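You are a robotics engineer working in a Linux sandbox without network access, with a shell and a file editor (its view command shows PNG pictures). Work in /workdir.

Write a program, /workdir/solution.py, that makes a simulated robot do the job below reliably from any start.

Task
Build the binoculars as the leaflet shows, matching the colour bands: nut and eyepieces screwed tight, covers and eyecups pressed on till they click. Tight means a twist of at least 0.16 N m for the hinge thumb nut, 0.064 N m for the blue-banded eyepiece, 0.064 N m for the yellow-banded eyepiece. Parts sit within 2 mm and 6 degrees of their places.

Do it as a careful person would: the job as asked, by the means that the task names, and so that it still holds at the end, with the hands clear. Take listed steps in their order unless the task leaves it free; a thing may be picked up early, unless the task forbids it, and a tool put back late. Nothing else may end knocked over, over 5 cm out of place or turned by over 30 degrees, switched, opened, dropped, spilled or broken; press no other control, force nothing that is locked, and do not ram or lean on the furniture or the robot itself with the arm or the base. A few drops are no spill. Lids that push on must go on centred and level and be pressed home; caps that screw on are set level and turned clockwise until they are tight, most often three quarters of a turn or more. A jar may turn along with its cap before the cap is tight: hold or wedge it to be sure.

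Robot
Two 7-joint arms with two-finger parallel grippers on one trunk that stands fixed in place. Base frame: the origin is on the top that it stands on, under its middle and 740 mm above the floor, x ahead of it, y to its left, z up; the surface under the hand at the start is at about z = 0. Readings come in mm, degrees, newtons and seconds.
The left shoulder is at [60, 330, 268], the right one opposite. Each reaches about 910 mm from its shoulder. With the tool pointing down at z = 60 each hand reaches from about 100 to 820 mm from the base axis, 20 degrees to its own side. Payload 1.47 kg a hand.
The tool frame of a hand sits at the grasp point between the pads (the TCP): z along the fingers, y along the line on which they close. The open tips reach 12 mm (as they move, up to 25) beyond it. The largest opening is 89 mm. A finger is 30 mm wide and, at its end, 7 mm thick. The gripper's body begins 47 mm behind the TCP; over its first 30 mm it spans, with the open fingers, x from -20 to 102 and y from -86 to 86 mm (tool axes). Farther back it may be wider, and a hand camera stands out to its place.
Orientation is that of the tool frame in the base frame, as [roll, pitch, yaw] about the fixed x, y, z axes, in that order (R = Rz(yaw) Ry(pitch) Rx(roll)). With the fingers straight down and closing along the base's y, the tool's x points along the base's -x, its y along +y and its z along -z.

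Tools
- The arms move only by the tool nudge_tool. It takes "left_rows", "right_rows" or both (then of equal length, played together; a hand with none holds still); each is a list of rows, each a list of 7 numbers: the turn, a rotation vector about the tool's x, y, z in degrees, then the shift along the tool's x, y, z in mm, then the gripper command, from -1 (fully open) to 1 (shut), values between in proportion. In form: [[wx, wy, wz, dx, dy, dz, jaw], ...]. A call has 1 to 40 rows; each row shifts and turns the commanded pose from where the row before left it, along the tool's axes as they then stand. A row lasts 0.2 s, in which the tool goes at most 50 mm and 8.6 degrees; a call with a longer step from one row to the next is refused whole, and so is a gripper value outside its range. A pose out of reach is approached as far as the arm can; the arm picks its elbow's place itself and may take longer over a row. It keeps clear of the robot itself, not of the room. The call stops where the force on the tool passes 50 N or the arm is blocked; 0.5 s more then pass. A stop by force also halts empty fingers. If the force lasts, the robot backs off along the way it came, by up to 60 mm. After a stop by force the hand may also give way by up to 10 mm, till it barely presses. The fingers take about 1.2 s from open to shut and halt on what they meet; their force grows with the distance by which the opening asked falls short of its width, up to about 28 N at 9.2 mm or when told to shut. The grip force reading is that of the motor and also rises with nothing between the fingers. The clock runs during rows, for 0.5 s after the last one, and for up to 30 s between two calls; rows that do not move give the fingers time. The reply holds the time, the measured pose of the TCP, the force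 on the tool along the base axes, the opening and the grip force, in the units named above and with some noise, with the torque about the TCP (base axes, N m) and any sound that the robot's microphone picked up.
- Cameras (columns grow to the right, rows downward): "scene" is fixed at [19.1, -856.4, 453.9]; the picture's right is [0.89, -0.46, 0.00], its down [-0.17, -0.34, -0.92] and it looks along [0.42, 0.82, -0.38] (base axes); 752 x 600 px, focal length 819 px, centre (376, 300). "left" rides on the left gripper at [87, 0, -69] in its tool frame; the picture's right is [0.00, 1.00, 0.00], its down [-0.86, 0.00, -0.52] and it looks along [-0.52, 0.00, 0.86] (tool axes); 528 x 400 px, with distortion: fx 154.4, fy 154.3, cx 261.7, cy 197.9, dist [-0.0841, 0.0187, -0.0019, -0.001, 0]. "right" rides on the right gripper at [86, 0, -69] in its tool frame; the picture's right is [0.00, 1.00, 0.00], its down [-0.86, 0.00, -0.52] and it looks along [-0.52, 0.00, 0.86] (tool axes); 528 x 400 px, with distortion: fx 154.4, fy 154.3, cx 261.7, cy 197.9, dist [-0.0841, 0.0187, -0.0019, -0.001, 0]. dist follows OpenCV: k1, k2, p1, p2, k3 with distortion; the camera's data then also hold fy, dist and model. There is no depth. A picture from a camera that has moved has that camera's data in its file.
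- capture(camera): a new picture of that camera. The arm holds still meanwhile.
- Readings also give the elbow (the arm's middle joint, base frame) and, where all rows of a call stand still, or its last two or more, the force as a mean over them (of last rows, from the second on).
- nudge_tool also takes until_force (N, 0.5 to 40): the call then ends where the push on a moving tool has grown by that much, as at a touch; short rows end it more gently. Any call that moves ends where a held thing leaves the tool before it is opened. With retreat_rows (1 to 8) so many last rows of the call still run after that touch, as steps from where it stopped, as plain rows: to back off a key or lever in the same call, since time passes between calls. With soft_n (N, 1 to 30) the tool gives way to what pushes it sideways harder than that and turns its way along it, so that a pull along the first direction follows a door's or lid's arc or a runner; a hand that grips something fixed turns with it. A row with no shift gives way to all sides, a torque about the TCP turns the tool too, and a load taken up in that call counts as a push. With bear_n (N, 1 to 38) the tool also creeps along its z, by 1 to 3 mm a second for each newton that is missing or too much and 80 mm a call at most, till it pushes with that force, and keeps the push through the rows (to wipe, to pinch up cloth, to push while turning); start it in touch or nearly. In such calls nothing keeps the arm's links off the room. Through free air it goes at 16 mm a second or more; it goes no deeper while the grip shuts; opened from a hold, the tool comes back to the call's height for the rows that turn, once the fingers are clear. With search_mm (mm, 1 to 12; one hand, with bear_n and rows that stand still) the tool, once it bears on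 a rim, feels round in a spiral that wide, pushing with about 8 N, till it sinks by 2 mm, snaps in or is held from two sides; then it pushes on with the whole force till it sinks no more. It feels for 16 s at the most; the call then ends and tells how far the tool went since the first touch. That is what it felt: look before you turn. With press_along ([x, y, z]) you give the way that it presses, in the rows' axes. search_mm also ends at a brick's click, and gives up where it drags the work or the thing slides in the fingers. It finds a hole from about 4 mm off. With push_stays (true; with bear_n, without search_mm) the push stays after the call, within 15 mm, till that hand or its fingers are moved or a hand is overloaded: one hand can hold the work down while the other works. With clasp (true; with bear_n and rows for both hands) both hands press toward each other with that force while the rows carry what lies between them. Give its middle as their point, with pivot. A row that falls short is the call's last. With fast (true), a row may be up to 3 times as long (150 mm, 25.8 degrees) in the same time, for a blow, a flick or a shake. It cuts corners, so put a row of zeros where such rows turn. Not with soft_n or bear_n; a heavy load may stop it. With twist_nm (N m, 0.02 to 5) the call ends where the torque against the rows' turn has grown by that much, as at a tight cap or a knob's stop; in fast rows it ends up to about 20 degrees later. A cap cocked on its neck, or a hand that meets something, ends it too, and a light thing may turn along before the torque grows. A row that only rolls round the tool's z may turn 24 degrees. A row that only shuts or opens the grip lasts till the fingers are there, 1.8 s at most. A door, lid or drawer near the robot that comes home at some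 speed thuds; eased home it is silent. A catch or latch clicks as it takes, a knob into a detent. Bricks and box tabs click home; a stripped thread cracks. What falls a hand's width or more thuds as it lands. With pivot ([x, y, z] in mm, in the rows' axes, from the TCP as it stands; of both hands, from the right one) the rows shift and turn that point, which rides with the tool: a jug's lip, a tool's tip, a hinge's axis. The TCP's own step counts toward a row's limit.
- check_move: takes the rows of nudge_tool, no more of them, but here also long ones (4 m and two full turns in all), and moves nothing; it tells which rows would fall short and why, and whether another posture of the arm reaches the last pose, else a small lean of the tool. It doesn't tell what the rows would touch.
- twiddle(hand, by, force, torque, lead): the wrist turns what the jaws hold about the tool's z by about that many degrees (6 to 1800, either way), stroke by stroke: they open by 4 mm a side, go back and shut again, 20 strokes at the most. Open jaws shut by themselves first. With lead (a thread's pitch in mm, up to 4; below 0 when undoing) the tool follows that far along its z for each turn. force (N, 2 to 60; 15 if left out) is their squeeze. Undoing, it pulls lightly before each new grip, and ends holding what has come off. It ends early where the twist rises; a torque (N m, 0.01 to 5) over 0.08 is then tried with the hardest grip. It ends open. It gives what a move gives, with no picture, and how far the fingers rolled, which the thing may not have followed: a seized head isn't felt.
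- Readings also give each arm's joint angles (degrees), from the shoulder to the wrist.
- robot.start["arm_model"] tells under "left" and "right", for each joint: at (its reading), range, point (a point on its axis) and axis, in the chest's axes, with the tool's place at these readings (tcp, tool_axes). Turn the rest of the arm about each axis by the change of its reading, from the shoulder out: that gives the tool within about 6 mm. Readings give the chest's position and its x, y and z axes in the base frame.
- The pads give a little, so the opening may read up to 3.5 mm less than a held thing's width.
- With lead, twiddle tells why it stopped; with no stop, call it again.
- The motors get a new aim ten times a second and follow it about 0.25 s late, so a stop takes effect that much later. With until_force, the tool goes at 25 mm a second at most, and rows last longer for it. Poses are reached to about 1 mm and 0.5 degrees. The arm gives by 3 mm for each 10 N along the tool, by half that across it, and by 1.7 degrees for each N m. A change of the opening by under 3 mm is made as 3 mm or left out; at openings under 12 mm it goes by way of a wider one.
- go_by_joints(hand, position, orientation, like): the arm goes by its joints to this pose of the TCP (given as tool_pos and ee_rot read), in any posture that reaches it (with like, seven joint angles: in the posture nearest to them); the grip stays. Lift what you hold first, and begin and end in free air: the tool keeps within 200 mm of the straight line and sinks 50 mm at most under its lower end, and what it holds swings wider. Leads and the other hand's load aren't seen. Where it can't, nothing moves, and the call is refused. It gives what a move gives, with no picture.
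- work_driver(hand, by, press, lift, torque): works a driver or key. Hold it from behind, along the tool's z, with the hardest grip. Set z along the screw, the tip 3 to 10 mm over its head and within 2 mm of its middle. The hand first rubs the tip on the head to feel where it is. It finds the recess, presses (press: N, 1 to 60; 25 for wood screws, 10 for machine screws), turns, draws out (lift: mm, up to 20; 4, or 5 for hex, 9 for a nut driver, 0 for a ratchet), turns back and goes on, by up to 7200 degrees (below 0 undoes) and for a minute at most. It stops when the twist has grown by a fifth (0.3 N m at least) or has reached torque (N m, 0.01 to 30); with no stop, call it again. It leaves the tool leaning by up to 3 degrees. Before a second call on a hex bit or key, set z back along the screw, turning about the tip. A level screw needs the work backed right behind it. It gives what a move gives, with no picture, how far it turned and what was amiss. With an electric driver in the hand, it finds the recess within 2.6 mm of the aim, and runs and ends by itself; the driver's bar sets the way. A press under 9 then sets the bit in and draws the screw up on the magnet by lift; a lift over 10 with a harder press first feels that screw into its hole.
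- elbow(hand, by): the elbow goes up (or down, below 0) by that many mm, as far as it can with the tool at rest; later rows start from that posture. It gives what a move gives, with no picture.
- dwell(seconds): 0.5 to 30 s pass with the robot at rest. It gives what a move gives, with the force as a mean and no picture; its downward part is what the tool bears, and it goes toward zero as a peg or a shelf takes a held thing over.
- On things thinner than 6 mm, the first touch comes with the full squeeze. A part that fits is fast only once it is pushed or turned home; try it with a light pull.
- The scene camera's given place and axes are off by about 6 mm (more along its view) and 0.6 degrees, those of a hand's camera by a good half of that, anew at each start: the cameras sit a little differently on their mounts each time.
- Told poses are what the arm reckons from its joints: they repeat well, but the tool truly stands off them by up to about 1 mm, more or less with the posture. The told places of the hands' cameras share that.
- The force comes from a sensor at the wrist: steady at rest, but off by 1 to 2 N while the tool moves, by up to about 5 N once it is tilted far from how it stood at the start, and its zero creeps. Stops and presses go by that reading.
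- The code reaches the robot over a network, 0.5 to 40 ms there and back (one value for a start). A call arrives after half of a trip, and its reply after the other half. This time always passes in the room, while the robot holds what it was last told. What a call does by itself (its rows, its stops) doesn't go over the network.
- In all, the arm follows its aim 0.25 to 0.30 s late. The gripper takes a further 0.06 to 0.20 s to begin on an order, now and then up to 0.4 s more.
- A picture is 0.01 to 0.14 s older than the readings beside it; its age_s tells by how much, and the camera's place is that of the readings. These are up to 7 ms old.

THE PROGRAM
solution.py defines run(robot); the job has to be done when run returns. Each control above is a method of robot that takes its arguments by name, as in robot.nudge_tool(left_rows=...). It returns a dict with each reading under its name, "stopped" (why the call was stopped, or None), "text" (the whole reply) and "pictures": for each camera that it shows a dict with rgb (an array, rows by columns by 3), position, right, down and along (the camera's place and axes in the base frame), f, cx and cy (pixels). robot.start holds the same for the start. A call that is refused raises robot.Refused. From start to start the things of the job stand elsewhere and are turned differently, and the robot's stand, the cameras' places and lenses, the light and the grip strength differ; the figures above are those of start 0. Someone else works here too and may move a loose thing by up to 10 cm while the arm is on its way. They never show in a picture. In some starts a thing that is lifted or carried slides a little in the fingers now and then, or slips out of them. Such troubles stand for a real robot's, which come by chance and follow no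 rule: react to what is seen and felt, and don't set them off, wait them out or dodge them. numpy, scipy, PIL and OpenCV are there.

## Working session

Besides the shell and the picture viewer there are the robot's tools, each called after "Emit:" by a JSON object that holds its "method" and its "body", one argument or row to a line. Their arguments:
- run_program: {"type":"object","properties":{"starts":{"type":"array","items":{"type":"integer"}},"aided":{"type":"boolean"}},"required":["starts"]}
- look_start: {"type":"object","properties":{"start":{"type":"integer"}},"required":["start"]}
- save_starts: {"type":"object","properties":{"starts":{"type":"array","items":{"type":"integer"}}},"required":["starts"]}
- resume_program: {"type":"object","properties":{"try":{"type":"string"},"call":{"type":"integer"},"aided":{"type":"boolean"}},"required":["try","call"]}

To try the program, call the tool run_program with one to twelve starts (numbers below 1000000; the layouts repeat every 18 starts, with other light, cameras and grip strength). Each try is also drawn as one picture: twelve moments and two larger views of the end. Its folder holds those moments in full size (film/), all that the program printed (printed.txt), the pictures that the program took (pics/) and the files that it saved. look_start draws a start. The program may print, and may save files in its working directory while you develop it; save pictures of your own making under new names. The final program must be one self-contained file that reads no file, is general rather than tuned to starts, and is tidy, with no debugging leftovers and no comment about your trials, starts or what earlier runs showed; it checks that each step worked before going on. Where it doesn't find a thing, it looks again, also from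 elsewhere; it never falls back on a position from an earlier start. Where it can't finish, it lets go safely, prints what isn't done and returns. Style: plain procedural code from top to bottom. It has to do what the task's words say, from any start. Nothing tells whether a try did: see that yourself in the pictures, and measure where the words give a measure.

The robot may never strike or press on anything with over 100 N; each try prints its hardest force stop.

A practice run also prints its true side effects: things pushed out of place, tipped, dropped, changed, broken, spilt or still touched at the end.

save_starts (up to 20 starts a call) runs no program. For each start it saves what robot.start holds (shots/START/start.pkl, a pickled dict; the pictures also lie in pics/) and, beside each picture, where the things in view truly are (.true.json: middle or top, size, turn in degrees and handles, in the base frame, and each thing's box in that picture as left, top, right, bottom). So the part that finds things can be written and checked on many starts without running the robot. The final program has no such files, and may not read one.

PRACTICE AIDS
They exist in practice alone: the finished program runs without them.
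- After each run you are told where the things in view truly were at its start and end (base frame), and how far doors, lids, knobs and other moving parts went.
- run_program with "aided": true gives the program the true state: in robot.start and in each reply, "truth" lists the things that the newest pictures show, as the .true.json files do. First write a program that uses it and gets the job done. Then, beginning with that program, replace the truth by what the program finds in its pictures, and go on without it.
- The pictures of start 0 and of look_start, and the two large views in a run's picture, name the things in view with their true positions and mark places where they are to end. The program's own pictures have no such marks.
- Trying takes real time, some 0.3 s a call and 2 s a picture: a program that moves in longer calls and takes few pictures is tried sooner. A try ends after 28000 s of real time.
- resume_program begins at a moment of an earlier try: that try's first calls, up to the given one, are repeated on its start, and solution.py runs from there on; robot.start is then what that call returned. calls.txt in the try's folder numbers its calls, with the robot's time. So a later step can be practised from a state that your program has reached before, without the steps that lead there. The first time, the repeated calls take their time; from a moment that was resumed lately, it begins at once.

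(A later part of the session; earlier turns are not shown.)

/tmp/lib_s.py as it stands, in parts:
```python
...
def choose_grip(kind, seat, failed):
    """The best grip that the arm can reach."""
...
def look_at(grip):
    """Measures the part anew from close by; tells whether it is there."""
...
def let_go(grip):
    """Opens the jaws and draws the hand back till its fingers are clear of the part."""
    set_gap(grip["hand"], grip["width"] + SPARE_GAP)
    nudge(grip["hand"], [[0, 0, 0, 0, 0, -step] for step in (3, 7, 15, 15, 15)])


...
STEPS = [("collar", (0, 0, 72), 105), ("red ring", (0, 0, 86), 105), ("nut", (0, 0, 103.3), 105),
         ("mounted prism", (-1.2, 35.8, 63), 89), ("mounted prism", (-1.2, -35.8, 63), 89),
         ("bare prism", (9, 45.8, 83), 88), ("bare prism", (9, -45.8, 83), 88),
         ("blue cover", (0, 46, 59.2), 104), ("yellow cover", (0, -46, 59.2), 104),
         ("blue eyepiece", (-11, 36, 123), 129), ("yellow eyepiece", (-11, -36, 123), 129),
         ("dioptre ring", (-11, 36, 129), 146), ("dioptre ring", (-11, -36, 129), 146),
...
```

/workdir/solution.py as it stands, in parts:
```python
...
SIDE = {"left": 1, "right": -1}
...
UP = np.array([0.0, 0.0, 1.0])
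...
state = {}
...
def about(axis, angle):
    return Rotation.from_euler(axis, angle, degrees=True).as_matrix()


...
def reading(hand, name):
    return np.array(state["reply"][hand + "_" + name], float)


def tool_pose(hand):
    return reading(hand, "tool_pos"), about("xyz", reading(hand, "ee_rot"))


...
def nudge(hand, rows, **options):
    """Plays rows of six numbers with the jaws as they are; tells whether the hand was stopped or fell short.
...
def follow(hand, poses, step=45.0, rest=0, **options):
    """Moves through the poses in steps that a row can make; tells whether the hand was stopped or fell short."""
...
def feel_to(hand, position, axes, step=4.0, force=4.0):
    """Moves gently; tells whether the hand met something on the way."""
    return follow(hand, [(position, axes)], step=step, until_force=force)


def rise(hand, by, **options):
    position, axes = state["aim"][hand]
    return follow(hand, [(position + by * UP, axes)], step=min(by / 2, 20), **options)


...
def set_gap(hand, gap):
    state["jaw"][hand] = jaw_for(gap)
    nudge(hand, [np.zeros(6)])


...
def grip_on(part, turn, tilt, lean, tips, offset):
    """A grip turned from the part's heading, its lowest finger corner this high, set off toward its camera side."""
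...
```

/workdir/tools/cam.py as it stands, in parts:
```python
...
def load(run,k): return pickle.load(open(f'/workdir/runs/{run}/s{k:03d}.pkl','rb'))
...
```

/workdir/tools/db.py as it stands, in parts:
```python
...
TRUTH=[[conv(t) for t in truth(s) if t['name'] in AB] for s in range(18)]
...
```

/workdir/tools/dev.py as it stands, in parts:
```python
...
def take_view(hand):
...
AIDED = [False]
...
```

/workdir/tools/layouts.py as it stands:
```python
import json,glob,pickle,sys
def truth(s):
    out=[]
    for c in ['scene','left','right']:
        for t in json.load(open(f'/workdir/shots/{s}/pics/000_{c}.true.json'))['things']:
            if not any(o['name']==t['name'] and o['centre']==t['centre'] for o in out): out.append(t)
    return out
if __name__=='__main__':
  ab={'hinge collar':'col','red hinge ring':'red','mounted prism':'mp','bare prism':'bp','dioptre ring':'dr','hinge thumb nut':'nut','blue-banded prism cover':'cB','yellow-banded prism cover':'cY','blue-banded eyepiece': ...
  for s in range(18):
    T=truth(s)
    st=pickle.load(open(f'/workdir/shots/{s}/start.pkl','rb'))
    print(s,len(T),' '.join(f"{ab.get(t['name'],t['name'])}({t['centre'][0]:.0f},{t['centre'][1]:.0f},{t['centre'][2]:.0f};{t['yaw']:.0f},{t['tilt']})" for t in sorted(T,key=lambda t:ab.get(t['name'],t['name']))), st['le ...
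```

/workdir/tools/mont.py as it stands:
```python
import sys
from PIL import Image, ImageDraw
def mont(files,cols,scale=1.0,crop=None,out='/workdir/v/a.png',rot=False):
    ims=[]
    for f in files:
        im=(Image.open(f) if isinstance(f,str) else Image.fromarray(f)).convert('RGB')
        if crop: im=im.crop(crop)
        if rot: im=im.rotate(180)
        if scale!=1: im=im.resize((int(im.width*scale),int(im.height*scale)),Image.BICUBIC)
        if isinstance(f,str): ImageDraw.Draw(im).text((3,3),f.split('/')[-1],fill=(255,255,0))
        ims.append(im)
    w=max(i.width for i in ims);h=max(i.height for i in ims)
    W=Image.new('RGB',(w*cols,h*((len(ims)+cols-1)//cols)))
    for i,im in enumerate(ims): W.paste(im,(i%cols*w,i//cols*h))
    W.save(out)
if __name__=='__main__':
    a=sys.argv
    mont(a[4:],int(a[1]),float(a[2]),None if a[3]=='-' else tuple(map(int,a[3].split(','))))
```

```bash
cd /workdir; cat tools/lg.sh; ls runs/032_start209/*.pk | tail -6; tools/lg.sh 032_start209 640 790 170 | cut -c1-175 | tail -95
```

```text
#!/bin/bash
# lg.sh run from to  (call numbers)
awk -v a=$2 -v b=$3 '{n=$1; sub("@","",n)} n ~ /^[0-9]+$/ {c=n+0} c>=a && c<=b' /workdir/runs/$1/log.txt | sed -E 's/ +/ /g; s/\[ /[/g; s/\. /.0 /g; s/-0\.0( |\])/0\1/g; s/nudge/n/; s/until=([0-9.]+)0/u\1/' | cut -c1-${4:-175}
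runs/032_start209/state0640.pk
runs/032_start209/state0668.pk
runs/032_start209/state0697.pk
runs/032_start209/state0731.pk
runs/032_start209/state0754.pk
runs/032_start209/state0793.pk
 713 1339s l n3 u4.0 [254.5 -13.5 178.3] [-90.2 -0.2 -0.2] F [0.2 0.5 -0.1] M [-0.06, 0.04, 0.0] gap 30.7 
 714 1341s l n13 u2.5 [254.7 -13.9 169.6] [-89.7 -0.1 -0.1] F [0.0 0.5 0.1] M [-0.06, 0.0, 0.0] gap 33.7 STOP stopped in row 11 (left hand): the force on the tool changed
@714 1341s feel_in <left seat eyecup [114.3 -130.9] 0 spec[165 0 0 4 0] c0.4 held[0.6 -0.1 29.0 ]> [254.6 -13.1 169.8] [-89.9 0 0.0 ] 5.00 -> True cpu0
 715 1342s l n2 [255.1 -14.0 169.5] [-89.8 0 -0.1] F [-1.2 0.5 4.3] M [-0.06, 0.06, 0.01] gap 33.7 
 716 1343s l n2 [255.2 -14.3 169.5] [-89.8 -0.1 -0.1] F [-2.0 2.5 7.1] M [0.04, 0.09, 0.0] gap 33.7 
@716 1343s push left 6 -> False cpu0
 truth let_go rubber eyecup [255.0, -15.0, 150.0] -76.0 0 in tool [0.7 0.2 19.5]
 718 1345s l n1 [255.0 -14.1 169.5] [-89.8 -0.1 -0.1] F [0.2 0.3 -0.1] M [-0.05, 0.05, 0.0] gap 47.2 
 719 1346s l n5 [254.6 -13.2 221.2] [-89.7 -0.1 -0.1] F [0.0 0.4 -0.2] M [-0.05, 0.02, -0.01] gap 47.2 
 720 1348s l n4 [254.6 -13.1 212.7] [-90.3 -0.1 -0.1] F [-0.1 0.4 0.1] M [-0.05, 0.0, 0.0] gap 47.2 
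 721 1349s l n1 [254.6 -13.1 212.7] [-90.3 -0.1 -0.1] F [-0.4 0.2 0.1] M [-0.03, -0.05, 0.0] gap 24.4 
 722 1352s l n13 u4.0 [254.7 -13.4 187.8] [-90.3 -0.1 -0.1] F [-0.2 0.5 -0.4] M [-0.06, -0.03, 0.0] gap 24.4 
 723 1354s l n11 u2.5 [254.6 -14.1 183.9] [-90.3 -0.2 -0.2] F [-0.5 0.4 0.4] M [-0.02, -0.06, 0.0] gap 24.4 STOP stopped in row 6 (left hand): the force on the tool chang
@723 1354s touch_top left [254.7 -13.7 158.8] (90 -90) 24 -> 0.23 cpu0
 724 1355s l n2 [254.9 -14.4 183.9] [-90.3 -0.2 -0.1] F [-1.3 1.6 4.9] M [0.02, 0.01, 0.0] gap 24.4 
 725 1356s l n2 [254.9 -14.4 183.8] [-89.8 -0.1 -0.1] F [-2.1 3.0 9.5] M [0.07, 0.1, -0.01] gap 24.4 
 726 1357s l n2 [254.9 -14.4 183.7] [-89.8 0.1 0.0 ] F [-2.3 2.9 12.7] M [0.02, 0.1, 0.0] gap 24.8 
 727 1358s l n2 [255.1 -14.5 183.6] [-89.8 0 0.0 ] F [-3.4 4.1 17.3] M [0.13, 0.18, -0.01] gap 25.1 
 728 1359s l n2 [255.1 -14.6 183.6] [-89.7 0.1 0.1] F [-3.2 4.9 21.0 ] M [0.15, 0.15, -0.01] gap 25.1 heard: pop
 729 1360s l n2 [255.2 -14.1 182.6] [-89.8 0 0.0 ] F [-4.5 5.3 24.1] M [0.21, 0.29, 0.0] gap 25.1 heard: snap
@729 1360s push left 40 -> True cpu0
 730 1361s l n4 [254.5 -12.7 210.0 ] [-89.7 0.1 0.1] F [0.1 0.6 -0.3] M [-0.08, 0.03, 0.0] gap 23.8 STOP stopped in row 4 (left hand): the held thing left the tool; the c
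 731 1362s l n5 [255.6 -13.8 228.0 ] [-89.7 0.1 0.1] F [-0.1 0.3 0.1] M [-0.03, -0.01, -0.01] gap 24.1 
@731 1362s fasten <left seat eyecup [114.3 -130.9] 0 spec[165 0 0 4 0] c0.4 held[0.6 -0.1 29.0 ]> [-11.0 36.0 141.] 0.00 -> True cpu0
@731 1362s do_step eyecup [-11.0 36.0 141.] 146 -> True cpu1
 732 1369s l n26 [250.8 659.1 319.7] [59.9 -0.2 -0.3] F [0.0 0.1 -0.1] M [0.0, 0.02, 0.0] gap 24.1 q [-59 -19 -1 121 0 78 0] 
@733 1369s choose_grip eyecup [-11.0 -36.0 141.] [0] -> <right move eyecup [235.3 81.8] 0 spec[90.0 -15.0 0.0 9.0 0.] c2.7> cpu1
 734 1370s r n1 [248.6 -658.5 320.7] [-60.2 0 -0.1] F [0.1 -1.0 1.3] M [0.11, 0.01, 0.02] gap 45.5 
 735 1377s r n31 [236.3 81.8 103.0 ] [90.0 -14.9 -0.1] F [0.2 0.0 1.8] M [0.03, 0.02, 0.01] gap 45.5 q [26 22 47 116 -23 65 -5] 
 truth look_at rubber eyecup [235.0, 82.0, 9.0] 172.0 0 in tool [24.4 -1.5 90.8]
@736 1377s look_at <right move eyecup [235.5 81.6] 0 spec[90.0 -15.0 0.0 9.0 0.] c2.7> -> True cpu0
 looked <eyecup [235.5 81.6] 0 fit0.99 sup0.67>
 737 1378s r n3 [235.0 81.0 88.9] [90.0 -14.9 -0.1] F [0.0 -0.2 1.8] M [0.07, 0.0, 0.03] gap 45.5 
 738 1380s r n3 u4.0 [235.9 80.7 62.9] [90.0 -15.0 -0.1] F [0.3 -0.7 1.9] M [0.13, 0.03, 0.02] gap 45.5 
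 truth take rubber eyecup [235.0, 82.0, 9.0] 172.0 0 in tool [15.2 -1.0 51.7]
 measured <eyecup [235.5 81.4] 0 fit0.99 sup0.68>
 740 1381s r n3 u4.0 [235.3 80.4 51.4] [90.0 -14.9 -0.1] F [0.4 -0.3 1.8] M [0.07, 0.05, 0.01] gap 45.5 
 741 1383s r n6 u4.0 [235.6 80.1 36.8] [90.0 -14.9 -0.1] F [0.2 -0.7 2.2] M [0.15, 0.02, 0.02] gap 45.5 
 742 1384s r n1 [235.7 80.2 37.1] [90.0 -14.9 -0.1] F [0.0 -0.4 2.9] M [0.13, 0.06, 0.01] gap 31.4 
 truth seat_in_hand rubber eyecup [236.0, 82.0, 9.0] 172.0 0 in tool [9.0 0.3 26.7]
@743 1384s take <right move eyecup [235.5 81.4] 0 spec[90.0 -15.0 0.0 9.0 0.] c2.7 held[10.6 -0.1 35.3]> -> True cpu0
 SHORT right row 4, 5, 6 (row 4: the arm would meet the other arm; short by 5.0 mm and 1.0 degrees; no clear posture reaches the last pose from here; it does with the too
 SHORT right row 5, 6, 7 (row 5: the arm would meet the other arm; short by 22.0 mm and 2.0 degrees; no clear posture reaches the last pose from here; it does with the to
 SHORT right row 4, 5, 6 (row 4: the arm would meet the other arm; short by 7.0 mm and 1.0 degrees; no clear posture reaches the last pose from here; it does with the too
 748 1386s r n3 [235.5 79.6 51.7] [90.0 -14.9 -0.1] F [0.0 -0.5 1.4] M [0.1, -0.01, 0.02] gap 31.4 
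 749 1388s r n8 [200.1 158.5 98.3] [74.2 -15.1 0.1] F [-0.1 -1.0 1.7] M [0.17, -0.04, 0.02] gap 31.4 q [40 34 42 100 -22 71 15] 
 750 1391s r n13 u4.0 [200.5 158.7 47.3] [74.2 -15.1 0.1] F [0.3 -0.1 2.5] M [0.07, 0.01, 0.02] gap 31.4 
 751 1395s r n19 u2.5 [200.2 158.6 37.1] [74.2 -15.1 0.1] F [0.2 -0.8 2.1] M [0.14, 0.0, 0.01] gap 31.4 STOP stopped in row 13 (right hand): the force on the tool changed
 truth let_go rubber eyecup [200.0, 160.0, 9.0] 156.0 0 in tool [8.6 -0.5 26.8]
 753 1396s r n1 [200.2 158.6 37.1] [74.2 -15.1 0.1] F [0.1 -0.8 2.1] M [0.16, -0.01, 0.01] gap 46.9 
 754 1397s r n5 [204.4 172.4 90.6] [74.2 -15.0 0.1] F [0.0 -0.9 1.7] M [0.16, -0.03, 0.01] gap 46.9 
@754 1397s put_down <right move eyecup [200.0 160.] -16 spec[90.0 -15.0 0.0 9.0 0.] c2.7 held[10.6 -0.1 35.3]> [-11.0 -36.0 141.] -> True cpu1
@755 1397s choose_grip eyecup [-11.0 -36.0 141.] [0] -> <right seat eyecup [200.0 160.] -16 spec[30 0 0 4 0] c0.4> cpu0
 756 1398s r n1 [204.4 172.3 90.1] [74.2 -15.1 0.1] F [0.0 -0.7 1.6] M [0.12, -0.02, 0.02] gap 46.9 
 757 1401s r n12 [199.4 160.3 103.1] [13.8 0.1 0.1] F [0.1 -0.6 1.5] M [0.05, 0.01, 0.02] gap 46.9 q [44 19 32 117 -14 47 70] 
 truth look_at rubber eyecup [200.0, 160.0, 9.0] 156.0 0 in tool [0.3 0.6 94.1]
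@758 1401s look_at <right seat eyecup [200.0 160.4] -16 spec[30 0 0 4 0] c0.4> -> True cpu0
 looked <eyecup [200.0 160.4] -16 fit0.99 sup0.67>
 759 1403s r n3 [199.9 160.2 85.8] [13.8 0.1 0.1] F [0.2 -1.4 1.9] M [0.15, 0.03, 0.02] gap 46.9 
 760 1404s r n3 u4.0 [200.1 160.5 60.9] [13.8 0.1 0.1] F [0.1 -0.8 1.7] M [0.07, 0.01, 0.02] gap 46.9 
 truth take rubber eyecup [200.0, 160.0, 9.0] 156.0 0 in tool [-0.3 0.6 51.9]
 measured <eyecup [200.0 160.2] -16 fit0.99 sup0.68>
 762 1406s r n4 u4.0 [199.7 160.7 48.1] [13.8 0.1 0.1] F [0.3 -0.9 1.8] M [0.09, 0.04, 0.02] gap 46.9 
 763 1408s r n7 u4.0 [199.7 160.7 28.5] [13.8 0.1 0.1] F [0.5 -1.2 1.7] M [0.12, 0.08, 0.02] gap 46.9 
 764 1409s r n1 [199.7 160.5 28.7] [13.8 -0.2 -0.4] F [-0.1 -1.2 2.1] M [0.1, 0.04, 0.03] gap 31.4 
 truth seat_in_hand rubber eyecup [200.0, 160.0, 9.0] 156.0 0 in tool [0.2 0.4 19.7]
@765 1409s take <right seat eyecup [200.0 160.2] -16 spec[30 0 0 4 0] c0.4 held[0.3 -0.2 28.5]> -> True cpu0
 766 1410s r n3 [200.0 159.8 43.7] [13.8 -0.2 -0.3] F [0.1 -0.8 1.9] M [0.08, 0.02, 0.01] gap 31.4 
 767 1415s r n19 [255.4 -85.1 188.4] [-90.0 0.3 -0.2] F [0.4 -1.0 1.6] M [0.1, 0.05, 0.02] gap 34.0 q [27 -31 23 150 13 60 130] 
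 truth feel_in rubber eyecup [255.0, -86.0, 169.0] 49.0 1 in tool [0.8 0.3 19.4]
 769 1416s r n3 u4.0 [255.7 -85.2 179.0 ] [-90.0 -0.3 0.0 ] F [0.1 -0.6 1.9] M [0.05, 0.02, 0.02] gap 34.0 
 770 1418s r n14 u2.5 [255.4 -85.4 172.2] [-90.0 -0.2 -0.1] F [0.4 -1.4 1.7] M [0.15, 0.07, 0.02] gap 34.0 STOP stopped in row 9 (right hand): the force on the tool chang
 771 1420s r n4 [256.3 -85.7 174.6] [-90.0 0.4 0.3] F [0.3 -0.7 1.8] M [0.07, 0.04, 0.02] gap 34.0 
 772 1421s r n9 u2.5 [256.2 -85.6 173.5] [-90.0 0.4 0.3] F [0.0 -1.0 1.9] M [0.11, 0.04, 0.02] gap 34.0 STOP stopped in row 4 (right hand): the force on the tool changed 
 773 1422s r n4 [255.3 -84.2 176.2] [-90.0 -0.2 0.0 ] F [0.2 -0.8 1.1] M [0.07, 0.04, 0.02] gap 34.0 
 774 1424s r n11 u2.5 [255.4 -84.0 173.1] [-90.0 -0.2 -0.1] F [0.4 -0.9 1.7] M [0.08, 0.06, 0.02] gap 34.0 STOP stopped in row 5 (right hand): the force on the tool chang
 775 1425s r n4 [254.1 -84.7 176.0 ] [-90.0 -0.2 0.0 ] F [0.0 -0.7 1.6] M [0.07, -0.01, 0.01] gap 34.0 
 776 1427s r n11 u2.5 [254.3 -84.7 171.9] [-90.0 -0.2 -0.1] F [0.4 -1.2 1.8] M [0.06, 0.07, 0.02] gap 34.0 STOP stopped in row 6 (right hand): the force on the tool chang
 777 1428s r n4 [254.2 -85.6 175.0 ] [-90.0 0.2 -0.2] F [0.3 -0.7 1.7] M [0.06, 0.03, 0.02] gap 34.0 
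 778 1431s r n9 u2.5 [254.6 -85.2 169.2] [-90.0 0.2 -0.2] F [0.1 -0.6 2.3] M [0.03, 0.05, 0.02] gap 34.0 STOP stopped in row 9 (right hand): the force on the tool changed
@778 1431s feel_in <right seat eyecup [200.0 160.2] -16 spec[30 0 0 4 0] c0.4 held[0.3 -0.2 28.5]> [254.9 -85.5 169.7] [-90.0 0 0.] 5.00 -> True cpu0
 779 1432s r n2 [255.0 -85.2 169.0 ] [-89.9 -0.1 0.0 ] F [-0.7 -0.4 5.5] M [0.1, 0.04, 0.03] gap 34.0 
 780 1433s r n2 [254.8 -85.1 168.9] [-89.9 -0.1 0.1] F [0.3 -1.1 7.1] M [0.04, 0.04, 0.02] gap 34.0 
 781 1434s r n2 [255.1 -85.0 168.9] [-89.9 -0.1 0.0 ] F [-1.7 -1.7 9.5] M [0.04, 0.08, 0.02] gap 34.0 
@781 1434s push right 6 -> False cpu0
 truth let_go rubber eyecup [255.0, -86.0, 150.0] 49.0 0 in tool [1.0 0.1 18.9]
 783 1435s r n1 [255.0 -85.1 169.0 ] [-89.9 -0.1 0.0 ] F [0.3 -0.8 1.7] M [0.07, 0.03, 0.02] gap 46.5 
 784 1437s r n5 [253.9 -86.2 219.7] [-89.9 -0.2 0.0 ] F [0.3 -1.0 1.6] M [0.11, 0.04, 0.02] gap 46.5 
 785 1438s r n4 [255.3 -86.2 212.4] [-89.9 -0.1 0.0 ] F [0.4 -0.8 1.5] M [0.08, 0.06, 0.03] gap 46.5 
 786 1439s r n1 [255.3 -86.2 212.4] [-89.9 -0.1 0.0 ] F [0.3 -0.7 1.7] M [0.05, 0.04, 0.03] gap 23.8 
 787 1442s r n13 u4.0 [254.9 -85.8 187.8] [-89.9 -0.1 0.0 ] F [0.4 -0.7 1.7] M [0.06, 0.05, 0.02] gap 23.8 
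 788 1444s r n11 u2.5 [255.1 -85.7 184.3] [-89.9 -0.1 0.0 ] F [0.4 -1.0 2.3] M [0.08, 0.05, 0.02] gap 23.8 STOP stopped in row 6 (right hand): the force on the tool chang
@788 1444s touch_top right [255.1 -85.8 159.2] (90 -90) 24 -> 0.19 cpu0
 789 1445s r n2 [255.2 -85.5 184.2] [-89.9 -0.1 0.0 ] F [-0.6 -2.0 6.5] M [0.01, 0.11, 0.02] gap 23.8 
 790 1446s r n2 [255.3 -85.5 184.1] [-89.9 -0.1 0.0 ] F [-1.5 -2.0 10.4] M [0.0, 0.16, 0.02] gap 23.8 
```

```bash
cd /workdir; cat runs/03[12]*/log.txt | grep -o 'heard.*' | sort | uniq -c; for r in 203 204 209 211 215; do echo == $r; grep -h 'heard: \(pop\|snap\)' runs/032_start$r/log.txt | sed -E 's/ +/ /g; s/\[ /[/g' | awk '{print}' | sed -E 's/M \[[^]]*\]//' | cut -c1-150; done
```

```text
      7 heard: pop
      2 heard: pop, snap
     23 heard: snap
      2 heard: thud
      1 heard: thud, thud
== 203
 297 603s l nudge2 [316.5 -53.9 100.9] [90.1 -0. -0.1] F [-2.9 5.1 17.6]  gap 59.2 heard: snap
 378 734s r nudge2 [316.9 -146. 133.5] [-41.1 -0. 0.1] F [-3.4 0.6 14.2]  gap 33.6 heard: snap
 722 1392s r nudge2 [305.7 -64.3 183.2] [-90.1 -0. -0.1] F [-3.4 -3. 19. ]  gap 24.4 heard: snap
 942 1803s r nudge2 [305.5 -136. 183.7] [-90. -0.1 0.3] F [-4.1 -4. 21. ]  gap 24.9 heard: pop
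 944 1805s r nudge2 [305.8 -136.2 183.4] [-90. -0.2 0.4] F [-4.9 -4.4 26.7]  gap 25.2 heard: snap
== 204
 585 899s r nudge2 [265.3 46. 133.1] [41.1 0.4 0. ] F [-3.7 -5.5 23.3]  gap 34.0 heard: snap
 903 1529s r nudge2 [266.2 -46.1 132.8] [138.9 -0.2 0.1] F [-3.7 -5.3 23.5]  gap 34.5 heard: snap
 904 1530s r nudge4 [264.7 -47.7 161. ] [138.9 -0.1 0.2] F [-0.5 -1.1 0.1]  gap 36.8 STOP stopped in row 4 (right hand): the held thing left the tool;
 905 1532s r nudge5 [266. -46.7 178. ] [138.9 -0.2 0.1] F [-0.4 -1. 0.2]  gap 36.8 heard: snap
== 209
 345 670s l nudge2 [266.7 -4.7 133.3] [41.1 0.1 -0.2] F [-0.6 2.9 14.3]  gap 33.7 heard: snap
 456 897s l nudge2 [265.5 -96.3 132.5] [-41. 0.3 0. ] F [-3. 5.2 17.2]  gap 38.3 heard: snap
 728 1359s l nudge2 [255.1 -14.6 183.6] [-89.7 0.1 0.1] F [-3.2 4.9 21. ]  gap 25.1 heard: pop
 729 1360s l nudge2 [255.2 -14.1 182.6] [-89.8 -0. 0. ] F [-4.5 5.3 24.1]  gap 25.1 heard: snap
 730 1361s l nudge4 [254.5 -12.7 210. ] [-89.7 0.1 0.1] F [0.1 0.6 -0.3]  gap 23.8 STOP stopped in row 4 (left hand): the held thing left the tool; th
 792 1448s r nudge2 [255.3 -85.3 182.9] [-89.9 -0.1 0.1] F [-1.8 -4. 16.8]  gap 24.1 heard: pop, snap
 793 1449s r nudge4 [254.6 -85.5 224.8] [-89.9 0.2 0.3] F [0.3 -0.7 1.5]  gap 23.8 heard: snap
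== 211
 312 609s r nudge2 [316.3 97.5 101.2] [89.8 -0. 0. ] F [-2.9 -5.7 16.4]  gap 58.7 heard: snap
 359 696s r nudge2 [316.7 4.6 101.5] [90.1 -0.1 0.1] F [-4.9 -6.5 18.8]  gap 59.0 heard: snap
 869 1779s l nudge2 [306.3 84.9 183.7] [-90. -0. -0.1] F [-3.9 2.3 15.4]  gap 24.8 heard: pop
 870 1780s l nudge2 [305.8 84.7 183.6] [-90. -0. 0.] F [-3.3 3.3 17.1]  gap 24.8 heard: snap
 961 1888s r nudge2 [305.7 14.9 183.2] [-90.1 -0. 0.1] F [-4. -3.2 17.9]  gap 24.5 heard: pop
 963 1889s r nudge2 [305.9 14.9 182.9] [-90.2 -0.1 0.2] F [-4.2 -3.8 23.5]  gap 25.2 heard: snap
 964 1890s r nudge4 [304.5 13.9 211.5] [-90.1 -0. 0.1] F [-0.4 0.2 0.2]  gap 24.1 STOP stopped in row 4 (right hand): the held thing left the tool; th
== 215
 344 668s l nudge2 [316.3 95.4 133.7] [41.1 -0.1 -0.1] F [-1.9 1.6 14.3]  gap 32.4 heard: snap
 345 669s l nudge4 [315.4 96.8 160.7] [41.1 -0. -0.2] F [0.8 0.4 -0.1]  gap 36.4 STOP stopped in row 4 (left hand): the held thing left the tool; the 
```

```bash
cd /workdir; for r in 203 204 209 211 215; do echo $r $(grep -h 'heard: \(pop\|snap\)' runs/032_start$r/log.txt | sed -E 's/^ *([0-9]+).*heard: (.*)/\1:\2/' | tr '\n' ' '); done; tools/lg.sh 032_start204 893 906 160 | grep -v truth
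```

```text
203 297:snap 378:snap 722:snap 942:pop 944:snap
204 585:snap 903:snap 904:pop 905:snap
209 345:snap 456:snap 728:pop 729:snap 730:snap 792:pop, snap 793:snap
211 312:snap 359:snap 869:pop 870:snap 961:pop 963:snap 964:snap
215 344:snap 345:pop
 893 1513s r n5 [265.3 -47.2 148.6] [90.0 0 -0.4] F [-0.2 -1.2 0.0 ] M [0.18, -0.06, 0.0] gap 70.8 
 894 1516s r n10 [265.1 -47.0 162.8] [139.0 0.1 0.1] F [-0.5 -1.0 0.0 ] M [0.17, -0.1, 0.0] gap 70.8 q [-3 -31 54 145 30 58 -109] 
 895 1517s r n1 [265.1 -46.9 162.8] [139.0 0.1 0.1] F [-0.5 -0.9 0.0 ] M [0.15, -0.1, 0.0] gap 36.8 
 896 1520s r n12 u4.0 [265.6 -46.5 137.8] [139.0 0.2 0.2] F [-0.2 -1.0 0.0 ] M [0.16, -0.05, 0.01] gap 36.8 
 897 1522s r n11 u2.5 [265.9 -46.9 134.6] [139.0 0.1 0.1] F [-0.3 -0.9 0.6] M [0.12, -0.1, 0.02] gap 36.8 STOP stopped in row 7 (right hand): the force on the t
@897 1522s touch_top right [265.7 -46.3 110.7] (-41.00 -221.00) 37 -> -0.27 cpu0
 898 1523s r n2 [265.6 -46.7 134.4] [138.9 0.1 0.1] F [-1.0 -2.2 4.9] M [0.12, -0.07, 0.01] gap 37.2 
 899 1524s r n2 [265.8 -46.4 134.1] [139.0 0 0.2] F [-0.9 -3.7 9.8] M [0.03, -0.03, 0.04] gap 37.5 
 900 1525s r n2 [265.8 -46.5 134.1] [139.0 0 0.1] F [-1.2 -3.0 11.5] M [0.03, -0.02, -0.01] gap 37.5 
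 901 1526s r n2 [266.7 -46.0 133.1] [138.9 -0.2 0.1] F [-1.9 -3.1 14.2] M [0.05, 0.07, -0.01] gap 40.0 
 902 1528s r n2 [266.7 -45.7 134.0 ] [138.9 -0.2 0.1] F [-3.1 -4.2 22.5] M [-0.07, 0.16, -0.02] gap 34.0 
 903 1529s r n2 [266.2 -46.1 132.8] [138.9 -0.2 0.1] F [-3.7 -5.3 23.5] M [-0.09, 0.19, 0.01] gap 34.5 heard: snap
@903 1529s push right 40 -> True cpu0
 904 1530s r n4 [264.7 -47.7 161.0 ] [138.9 -0.1 0.2] F [-0.5 -1.1 0.1] M [0.16, -0.09, -0.01] gap 36.8 STOP stopped in row 4 (right hand): the held thing left 
 905 1532s r n5 [266.0 -46.7 178.0 ] [138.9 -0.2 0.1] F [-0.4 -1.0 0.2] M [0.16, -0.09, 0.01] gap 36.8 heard: snap
@905 1532s fasten <right seat yellow cover [399.6 -119.4] 62 spec[90 0 0 21 0] c0.3 held[0.2 0.0 42.0 ]> [0.0 -46.0 59.2] 0.01 -> True cpu0
@905 1532s do_step yellow cover [0.0 -46.0 59.2] 104 -> True cpu95
 906 1539s r n29 [249.9 -658.4 320.2] [-60.0 0.1 -0.1] F [-0.4 -1.1 -0.3] M [0.19, -0.08, 0.0] gap 36.8 q [-90 -22 25 121 9 79 -8] 
```

```bash
cd /workdir; rm -rf src_033; cp -r src src_033; cat tools/ed.py; cat tools/db.py | head -30; python3 - <<'E'
import pickle
F=pickle.load(open('v/found2.pkl','rb')); print(type(F), list(F)[:3]); k=list(F)[0]; print(type(F[k]), [type(x) for x in F[k]] if not isinstance(F[k],dict) else F[k].keys())
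E
```

```text
def sub(p,a,b,new):
    s=open(p).read(); i=s.index(a); j=s.index(b,i) if b else len(s); open(p,'w').write(s[:i]+new+s[j:])
def rep(p,a,b):
    s=open(p).read(); assert s.count(a)==1,(p,a,s.count(a)); open(p,'w').write(s.replace(a,b))
import sys,glob,pickle,numpy as np; sys.path.insert(0,'/workdir/tools')
from layouts import truth
from mont import mont
np.set_printoptions(precision=2,suppress=True,linewidth=170)
AB={'hinge collar':'collar','red hinge ring':'red ring','mounted prism':'mounted prism','bare prism':'bare prism','dioptre ring':'dioptre ring','hinge thumb nut':'nut','blue-banded prism cover':'blue cover','yellow-banded prism cover':'yellow cover','blue-banded eyepiece':'blue eyepiece','yellow-banded eyepiece':'yellow eyepiece','rubber eyecup':'eyecup'}
BODY=np.array([(316,-50),(316,0),(316,-50),(316,50),(316,-50),(316,-100),(266,0),(216,0),(216,100),(316,-50),(316,-50),(266,-50),(316,150),(316,50),(316,50),(266,50),(266,100),(316,50)],float)
LEAF={1:(601,58,-90),2:(608,-139,-85),3:(636,-15,-94),4:(614,-25,-94),5:(616,-149,-91),7:(520,-66,-96),8:(506,33,-93),9:(639,-17,-91),10:(635,-120,-92),11:(584,-75,-94),12:(629,182,-86),14:(620,36,-87),15:(577,111,-84),16:(585,97,-94)}
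def conv(t):
    k=AB[t['name']]; return (k,t['centre'][0],t['centre'][1],t['yaw']+(-22 if 'cover' in k else 180 if 'eyepiece' in k else 0))
TRUTH=[[conv(t) for t in truth(s) if t['name'] in AB] for s in range(18)]
TRUTH[11].append(('bare prism',48,103,39))
def big(o):
    if isinstance(o,dict): return {k:(v.astype(np.float32) if k=='rgb' else big(v)) for k,v in o.items()}
    if isinstance(o,list): return [big(v) for v in o]
    return o
def data(L): return big(pickle.load(open(glob.glob(f'/workdir/runs/01[78]_start{108+L}/data.pkl')[0],'rb')))
def lib(*names):
    import types; m=types.ModuleType('s'); src=''.join(open(f).read() for f in sorted(glob.glob('/workdir/src/*.py')) if not names or f.split('/')[-1][0] in names); open('/tmp/lib_s.py','w').write(src); exec(compile(src,'/tmp/lib_s.py','exec'),m.__dict__); return m
def u8(a): return np.clip(a,0,255).astype(np.uint8)
<class 'list'> [(array([316., -50.,   0.]), (array([514., -20.,   0.]), np.float64(-3.0)), [{'kind': 'red ring', 'fit': np.float32(0.9921562), 'place': array([ 387.3313897 , -234.06219631,    0.        ]), 'heading': np.float64(0.0), 'lying': False, 'roll': 0, 'support': np.float64(0.7026265842399683)}, {'kind': 'eyecup', 'fit': np.float32(0.9902989), 'place': array([428.48202138, -88.72691934,   0.        ]), 'heading': np.float64(0.0), 'lying': False, 'roll': 0, 'support': np.float64(0.7459358640979856)}, {'kind': 'eyecup', 'fit': np.float32(0.9770749), 'place': array([108.12244898, 203.93780369,   0.        ]), 'heading': np.float64(0.0), 'lying': False, 'roll': 0, 'support': np.float64(0.7623475743618164)}, {'kind': 'collar', 'fit': np.float32(0.9733939), 'place': array([411.65792031, 177.21088435,   0.        ]), 'heading': np.float64(0.0), 'lying': False, 'roll': 0, 'support': np.float64(0.7330446584579267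)}, {'kind': 'blue eyepiece', 'fit': np.float32(0.9573492), 'place': array([ 333.14868805, -170.94655005,    0.        ]), 'heading': np.float64(315.104), 'lying': True, 'roll': 0, 'support': np.float64(0.7301089512134397)}, {'kind': 'bare prism', 'fit': np.float32(0.9539165), 'place': array([334.82215743, 180.63362488,   0.        ]), 'heading': np.float64(126.784), 'lying': False, 'roll': 0, 'support': np.float64(0.3251943468040612)}, {'kind': 'mounted prism', 'fit': np.float32(0.9489766), 'place': array([215.8425656 , 194.89795918,   0.        ]), 'heading': np.float64(130.144), 'lying': False, 'roll': 0, 'support': np.float64(0.5641907210270768)}, {'kind': 'yellow eyepiece', 'fit': np.float32(0.92969733), 'place': array([ 182.88435374, -222.27793975,    0.        ]), 'heading': np.float64(24.256), 'lying': True, 'roll': 0, 'support': np.float64(0.7287797305050691)}, {'kind': 'bare prism', 'fit': np.float32(0.92423356), 'place': array([ 403.75510204, -423.45578231,    0.        ]), 'heading': np.float64(9.215999999999998), 'lying': False, 'roll': 0, 'support': np.float64(0.35435419150730113)}, {'kind': 'mounted prism', 'fit': np.float32(0.9203535), 'place': array([ 391.93780369, -154.15549077,    0.        ]), 'heading': np.float64(119.36), 'lying': False, 'roll': 0, 'support': np.float64(0.6593217447064167)}, {'kind': 'yellow cover', 'fit': np.float32(0.91754663), 'place': array([ 276.49757046, -362.23129252,    0.        ]), 'heading': np.float64(17.279999999999998), 'lying': True, 'roll': 0, 'support': np.float64(0.5621568354126922)}, {'kind': 'dioptre ring', 'fit': np.float32(0.9088259), 'place': array([ 409.33527697, -326.63362488,    0.        ]), 'heading': np.float64(0.0), 'lying': False, 'roll': 0, 'support': np.float64(0.7555754612507036)}, {'kind': 'nut', 'fit':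 np.float32(0.90268403), 'place': array([112.18464529, -84.57142857,   0.        ]), 'heading': np.float64(0.0), 'lying': False, 'roll': 0, 'support': np.float64(0.6025813844826711)}, {'kind': 'blue cover', 'fit': np.float32(0.89432126), 'place': array([407.95024295,  15.59378037,   0.        ]), 'heading': np.float64(222.624), 'lying': True, 'roll': 0, 'support': np.float64(0.5059158372171335)}, {'kind': 'dioptre ring', 'fit': np.float32(0.8696212), 'place': array([255.5840622 , 339.23809524,   0.        ]), 'heading': np.float64(0.0), 'lying': False, 'roll': 0, 'support': np.float64(0.7398813296470982)}], array([[ 0.,  0.,  0., ...,  0.,  0.,  0.],
       [ 0.,  0.,  0., ...,  0.,  0.,  0.],
       [ 0.,  0.,  0., ...,  0.,  0.,  0.],
       ...,
       [ 8.,  8.,  8., ..., 85., 85., 85.],
       [ 8.,  8.,  8., ..., 85., 85., 85.],
       [ 8.,  8.,  8., ..., 85., 85., 85.]], shape=(380, 640))), (array([318.,   0.,   0.]), (array([504.,  58.,   0.]), np.float64(0.0)), [{'kind': 'red ring', 'fit': np.float32(0.99645823), 'place': array([ 243.56462585, -137.05344995,    0.        ]), 'heading': np.float64(0.0), 'lying': False, 'roll': 0, 'support': np.float64(0.6700282036965702)}, {'kind': 'collar', 'fit': np.float32(0.9922349), 'place': array([412.06219631, 106.54421769,   0.        ]), 'heading': np.float64(0.0), 'lying': False, 'roll': 0, 'support': np.float64(0.6825475586955776)}, {'kind': 'eyecup', 'fit': np.float32(0.9862448), 'place': array([398.48202138, -37.68901846,   0.        ]), 'heading': np.float64(0.0), 'lying': False, 'roll': 0, 'support': np.float64(0.7336475856672767)}, {'kind': 'eyecup', 'fit': np.float32(0.9852838), 'place': array([ 405.65792031, -118.88435374,    0.        ]), 'heading': np.float64(0.0), 'lying': False, 'roll': 0, 'support': np.float64(0.7418140681556629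)}, {'kind': 'blue cover', 'fit': np.float32(0.9628345), 'place': array([449.39358601, 393.95451895,   0.        ]), 'heading': np.float64(50.400000000000006), 'lying': True, 'roll': 0, 'support': np.float64(0.48300168895258877)}, {'kind': 'blue eyepiece', 'fit': np.float32(0.95734525), 'place': array([231.84450923, 123.27308066,   0.        ]), 'heading': np.float64(258.784), 'lying': True, 'roll': 0, 'support': np.float64(0.6795865538522089)}, {'kind': 'nut', 'fit': np.float32(0.9555263), 'place': array([ 297.62682216, -175.11564626,    0.        ]), 'heading': np.float64(0.0), 'lying': False, 'roll': 0, 'support': np.float64(0.5960928799234461)}, {'kind': 'bare prism', 'fit': np.float32(0.95501435), 'place': array([ 488.82215743, -193.84450923,    0.        ]), 'heading': np.float64(57.855999999999995), 'lying': False, 'roll': 0, 'support': np.float64(0.3515275362893783)}, {'kind': 'bare prism', 'fit': np.float32(0.95447505), 'place': array([339.63070943, 224.24684159,   0.        ]), 'heading': np.float64(159.456), 'lying': False, 'roll': 0, 'support': np.float64(0.29260868432182363)}, {'kind': 'yellow cover', 'fit': np.float32(0.9428324), 'place': array([ 365.07016521, -356.26316812,    0.        ]), 'heading': np.float64(20.64), 'lying': True, 'roll': 0, 'support': np.float64(0.5647495518361387)}, {'kind': 'mounted prism', 'fit': np.float32(0.93060535), 'place': array([169.78231293,  33.56462585,   0.        ]), 'heading': np.float64(37.984), 'lying': False, 'roll': 0, 'support': np.float64(0.5868784728194196)}, {'kind': 'yellow eyepiece', 'fit': np.float32(0.9284296), 'place': array([ 174.27988338, -132.        ,    0.        ]), 'heading': np.float64(117.21600000000001), 'lying': True, 'roll': 0, 'support': np.float64(0.6937965374506838)}, {'kind': 'dioptre ring',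 'fit': np.float32(0.8997086), 'place': array([ 182.43537415, -310.49757046,    0.        ]), 'heading': np.float64(0.0), 'lying': False, 'roll': 0, 'support': np.float64(0.6822792843246877)}, {'kind': 'dioptre ring', 'fit': np.float32(0.89381945), 'place': array([451.54907677, 230.89601555,   0.        ]), 'heading': np.float64(0.0), 'lying': False, 'roll': 0, 'support': np.float64(0.6652733431470667)}, {'kind': 'mounted prism', 'fit': np.float32(0.8697773), 'place': array([230.12439261, 337.33333333,   0.        ]), 'heading': np.float64(45.856), 'lying': False, 'roll': 0, 'support': np.float64(0.6295371534408857)}], array([[ 0.,  0.,  0., ...,  0.,  0.,  0.],
       [ 0.,  0.,  0., ...,  0.,  0.,  0.],
       [ 0.,  0.,  0., ...,  0.,  0.,  0.],
       ...,
       [ 8.,  8.,  8., ..., 85., 85., 85.],
       [ 8.,  8.,  8., ..., 85., 85., 85.],
       [ 8.,  8.,  8., ..., 85., 85., 85.]], shape=(380, 640))), (array([318., -50.,   0.]), (array([ 512., -150.,    0.]), np.float64(4.5)), [{'kind': 'red ring', 'fit': np.float32(0.99297637), 'place': array([ 433.84450923, -379.36637512,    0.        ]), 'heading': np.float64(0.0), 'lying': False, 'roll': 0, 'support': np.float64(0.656436288702978)}, {'kind': 'eyecup', 'fit': np.float32(0.9887112), 'place': array([199.21088435, 180.27988338,   0.        ]), 'heading': np.float64(0.0), 'lying': False, 'roll': 0, 'support': np.float64(0.7341994533942123)}, {'kind': 'eyecup', 'fit': np.float32(0.98870635), 'place': array([ 265.05539359, -416.63362488,    0.        ]), 'heading': np.float64(0.0), 'lying': False, 'roll': 0, 'support': np.float64(0.7425245898725187)}, {'kind': 'nut', 'fit': np.float32(0.972756), 'place': array([ 373.45578231, -193.27113703,    0.        ]), 'heading': np.float64(0.0), 'lying': False, 'roll': 0, 'support':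 np.float64(0.5813839287046618)}, {'kind': 'mounted prism', 'fit': np.float32(0.9670867), 'place': array([217.84645287,  -1.68901846,   0.        ]), 'heading': np.float64(156.38400000000001), 'lying': False, 'roll': 0, 'support': np.float64(0.6104014034205816)}, {'kind': 'collar', 'fit': np.float32(0.95377386), 'place': array([497.3313897 , 238.27988338,   0.        ]), 'heading': np.float64(0.0), 'lying': False, 'roll': 0, 'support': np.float64(0.667486166524435)}, {'kind': 'blue eyepiece', 'fit': np.float32(0.9483045), 'place': array([351.36637512, 284.12439261,   0.        ]), 'heading': np.float64(262.4), 'lying': True, 'roll': 0, 'support': np.float64(0.7174510974474727)}, {'kind': 'yellow eyepiece', 'fit': np.float32(0.938445), 'place': array([ 415.14868805, -149.21088435,    0.        ]), 'heading': np.float64(173.216), 'lying': True, 'roll': 0, 'support': np.float64(0.6824351297363502)}, {'kind': 'mounted prism', 'fit': np.float32(0.9337413), 'place': array([331.39552964, 194.60447036,   0.        ]), 'heading': np.float64(56.256), 'lying': False, 'roll': 0, 'support': np.float64(0.6335320995680547)}, {'kind': 'blue cover', 'fit': np.float32(0.92341167), 'place': array([405.30029155,  63.84450923,   0.        ]), 'heading': np.float64(191.744), 'lying': True, 'roll': 0, 'support': np.float64(0.5091570058063976)}, {'kind': 'yellow cover', 'fit': np.float32(0.91886157), 'place': array([ 222.64800777, -201.49076774,    0.        ]), 'heading': np.float64(215.456), 'lying': True, 'roll': 0, 'support': np.float64(0.544576410323437)}, {'kind': 'dioptre ring', 'fit': np.float32(0.9168328), 'place': array([ 308.09329446, -206.06219631,    0.        ]), 'heading': np.float64(0.0), 'lying': False, 'roll': 0, 'support': np.float64(0.7189817055032327)}, {'kind': 'bare prism',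 'fit': np.float32(0.9073169), 'place': array([453.58211856, -57.90670554,   0.        ]), 'heading': np.float64(118.11200000000001), 'lying': False, 'roll': 0, 'support': np.float64(0.32940042960904387)}, {'kind': 'dioptre ring', 'fit': np.float32(0.8941936), 'place': array([305.00874636,  93.78231293,   0.        ]), 'heading': np.float64(0.0), 'lying': False, 'roll': 0, 'support': np.float64(0.796810527743691)}, {'kind': 'bare prism', 'fit': np.float32(0.8849037), 'place': array([237.19339164, -64.74052478,   0.        ]), 'heading': np.float64(28.512000000000004), 'lying': False, 'roll': 0, 'support': np.float64(0.25831142908080446)}], array([[ 0.,  0.,  0., ...,  0.,  0.,  0.],
       [ 0.,  0.,  0., ...,  0.,  0.,  0.],
       [ 0.,  0.,  0., ...,  0.,  0.,  0.],
       ...,
       [ 8.,  8.,  8., ..., 85., 85., 85.],
       [ 8.,  8.,  8., ..., 85., 85., 85.],
       [ 8.,  8.,  8., ..., 85., 85., 85.]], shape=(380, 640)))]Traceback (most recent call last):
  File "<stdin>", line 2, in <module>
TypeError: list indices must be integers or slices, not tuple
```

View /workdir/start0/pics/000_scene.png

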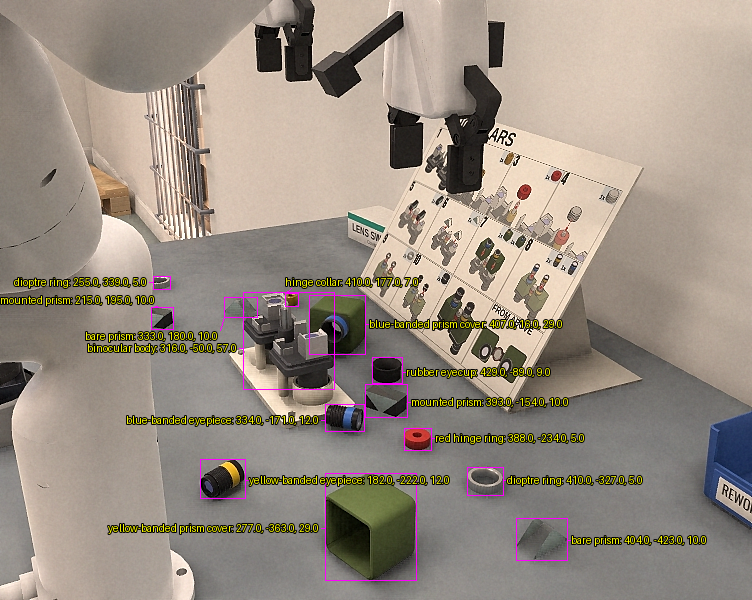

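```bash
cd /workdir/tools; python3 - <<'E'
from db import *
for L in range(18):
    for k,x,y,h in TRUTH[L]:
        d=[np.hypot(x,y),np.hypot(x-60,y-330),np.hypot(x-60,y+330)]
        if d[0]<135 or min(d[1:])<150 or x<100: print(L,k,x,y,round(h),np.round(d), end=' | ')
    print()
E
```

```text
0 eyecup 108.0 204.0 -23 [231. 135. 536.] | 
1 dioptre ring 182.0 -310.0 130 [359. 652. 124.] | 

3 blue eyepiece 174.0 345.0 53 [386. 115. 685.] | 
4 dioptre ring 161.0 273.0 -77 [317. 116. 611.] | 

6 blue cover 76.0 176.0 -120 [192. 155. 506.] | 6 yellow cover 193.0 -293.0 82 [351. 637. 138.] | 6 eyecup 85.0 -65.0 -163 [107. 396. 266.] | 
7 bare prism 96.0 28.0 149 [100. 304. 360.] | 7 bare prism 33.0 -168.0 -109 [171. 499. 164.] | 7 blue cover 201.0 356.0 -130 [409. 143. 700.] | 7 blue eyepiece 163.0 233.0 234 [284. 141. 572.] | 
8 mounted prism 113.0 17.0 27 [114. 317. 351.] | 
9 red ring 195.0 -330.0 -76 [383. 674. 135.] | 9 bare prism 110.0 -47.0 -157 [120. 380. 287.] | 9 blue cover 188.0 274.0 -171 [332. 140. 617.] | 
10 mounted prism 106.0 55.0 -98 [119. 279. 388.] | 10 dioptre ring 180.0 250.0 123 [308. 144. 592.] | 
11 bare prism 48 103 39 [114. 227. 433.] | 
12 bare prism 189.0 261.0 160 [322. 146. 605.] | 12 dioptre ring 114.0 -59.0 -81 [128. 393. 276.] | 
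13 eyecup 95.0 -123.0 28 [155. 454. 210.] | 

15 dioptre ring 115.0 254.0 -51 [279.  94. 587.] | 15 mounted prism 103.0 -8.0 -49 [103. 341. 325.] | 
16 collar 171.0 252.0 169 [305. 136. 592.] | 16 nut 96.0 -114.0 -95 [149. 445. 219.] | 16 blue cover 99.0 209.0 154 [231. 127. 540.] | 16 blue eyepiece 185.0 367.0 119 [411. 130. 708.] | 
```

```bash
cd /workdir; cat > e40.py <<'E'
def run(robot):
    AIDED[0]=False
    state.update(pickle.load(open('/workdir/runs/032_start209/state0697.pk', 'rb')), robot=robot, reply=robot.start); CALLS[0]=697; state['aim'] = {h: tool_pose(h) for h in SIDE}
    kind,seat,entry=STEPS[13]; seat=np.array(seat,float)
    grip=choose_grip(kind,seat,[]); look_at(grip); hand=grip['hand']
    def tr():
        take_view(hand); T=[t for t in state['last']['truth'] if 'eyecup' in t['name']]
        t=min(T,key=lambda t:np.linalg.norm(np.array(t['centre'])-tool_pose(hand)[0])); return (np.array(t['centre'])-tool_pose(hand)[0])@tool_pose(hand)[1], t['tilt']
    def gf(): return float(reading(hand,'finger_gap')),float(reading(hand,'grasp_force'))
    for tips in (4,10):
      for ask in (31,28,26,23,0):
        grip['spec']=(*grip['spec'][:3],tips,0)
        set_gap(hand,47); look_at(grip); grip.update(grip_on(grip['part'],*grip['spec'])); p,a=grip['position'],grip['axes']
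        follow(hand,[(p+30*UP,a)]); feel_to(hand,p,a)
        set_gap(hand,ask); o=[gf()]; nudge(hand,[np.zeros(6)]*4); o.append(gf())
        rise(hand,60); o.append(gf()); follow(hand,[(p+60*UP,a@about('z',60)),(p+60*UP,a)]); o.append(gf()); o.append(tr())
        feel_to(hand,p+4*UP,a); feel_to(hand,p-3*UP,a,step=1,force=2.5); o.append(gf())
        print(tips,ask,*o); let_go(grip)
    for ask in (31,28,26,23,0): set_gap(hand,ask); print(gf(),end='')
    set_gap(hand,47)
E
(cat src/*.py tools/dev.py; echo "RESUME='x'"; cat e40.py) > solution.py; python3 -m py_compile solution.py
```

```text
(no output)
```

Emit:
{"method": "resume_program", "body": {
  "try": "032_start209",
  "call": 697,
  "aided": true
}}

```text
start 209: the program ran to its end; ended at 1554 s after 161 calls; force stops 0; side effects: none; picture: runs/034_start209/film.png
truly, at the start (base frame, mm): hinge collar middle [339.0, 98.0, 7.0], turned 178.0 degrees; red hinge ring middle [231.0, -319.0, 5.0], turned 1.0 degrees; mounted prism middle [254.0, 182.0, 10.0], turned -36.0 degrees; bare prism middle [48.0, 103.0, 10.0], turned 39.0 degrees; dioptre ring middle [317.0, 330.0, 5.0], turned 166.0 degrees; mounted prism middle [151.0, -51.0, 10.0], turned 74.0 degrees; bare prism middle [229.0, -457.0, 10.0], turned -47.0 degrees; dioptre ring middle [365.0, -415.0, 5.0], turned 144.0 degrees; hinge thumb nut middle [428.0, -90.0, 7.0], turned 127.0 degrees; blue-banded prism cover middle [448.0, 250.0, 29.0], turned 141.0 degrees; blue-banded eyepiece middle [167.0, 12.0, 12.0], turned -54.0 degrees; rubber eyecup middle [235.0, 82.0, 9.0], turned 172.0 degrees; yellow-banded prism cover middle [329.0, -234.0, 29.0], turned 72.0 degrees; yellow-banded eyepiece middle [342.0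, 20.0, 12.0], turned 113.0 degrees; rubber eyecup middle [114.0, -131.0, 9.0], turned 178.0 degrees; binocular body middle [266.0, -50.0, 57.0], turned -90.0 degrees
truly, at the end (base frame, mm): dioptre ring middle [255.0, -14.0, 134.0], turned 173.0 degrees; blue-banded prism cover middle [266.0, -4.0, 94.0], turned -90.0 degrees; blue-banded eyepiece middle [255.0, -14.0, 128.0], turned -147.0 degrees; rubber eyecup middle [235.0, 82.0, 9.0], turned 172.0 degrees; yellow-banded prism cover middle [265.0, -96.0, 94.0], turned -90.0 degrees; rubber eyecup middle [112.0, -131.0, 9.0], turned -180.0 degrees; binocular body middle [266.0, -50.0, 57.0], turned -90.0 degrees
4 31 (31.7, 2.5) (31.7, 1.9) (31.7, 2.5) (31.7, 2.4) (array([ 0.9, -0.6, 19.9]), 0) (31.7, 1.9)
4 28 (30.0, 4.0) (30.0, 3.6) (30.0, 3.7) (30.0, 4.0) (array([ 0.1, -0.4, 20.3]), 0) (30.0, 4.3)
4 26 (28.4, 6.7) (28.4, 6.5) (28.4, 6.6) (28.4, 6.8) (array([-0.1, -0.6, 19.8]), 1) (28.4, 6.6)
4 23 (26.7, 10.2) (26.7, 10.2) (26.7, 10.3) (26.7, 9.8) (array([ 0.3, -0.3, 19.2]), 0) (26.7, 10.5)
4 0 (22.1, 27.7) (22.1, 27.5) (22.1, 27.7) (22.1, 28.2) (array([-0.3, -0.5, 19.4]), 0) (22.1, 28.1)
10 31 (34.0, 0.8) (31.7, 2.1) (31.7, 1.5) (31.7, 1.6) (array([ 0.1, -0.6, 26.2]), 0) (31.7, 2.2)
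10 28 (29.7, 5.1) (29.7, 4.7) (29.0, 4.5) (29.0, 4.3) (array([-0. ,  0.1, 25.3]), 0) (29.0, 4.7)
10 26 (28.7, 6.6) (28.4, 6.2) (28.4, 5.9) (28.4, 5.6) (array([ 0.9,  0.1, 26.4]), 0) (28.4, 5.6)
10 23 (26.4, 9.9) (26.4, 9.4) (26.4, 9.6) (26.4, 9.8) (array([ 0.4, -0.3, 25.8]), 0) (26.4, 9.9)
10 0 (21.4, 28.4) (21.4, 28.4) (21.4, 27.8) (21.4, 27.6) (array([ 0.1, -0.6, 25.7]), 0) (21.4, 27.8)
(31.4, 0.0)(28.1, 0.2)(25.1, 0.1)(22.1, 0.1)(0.0, 21.8)
```

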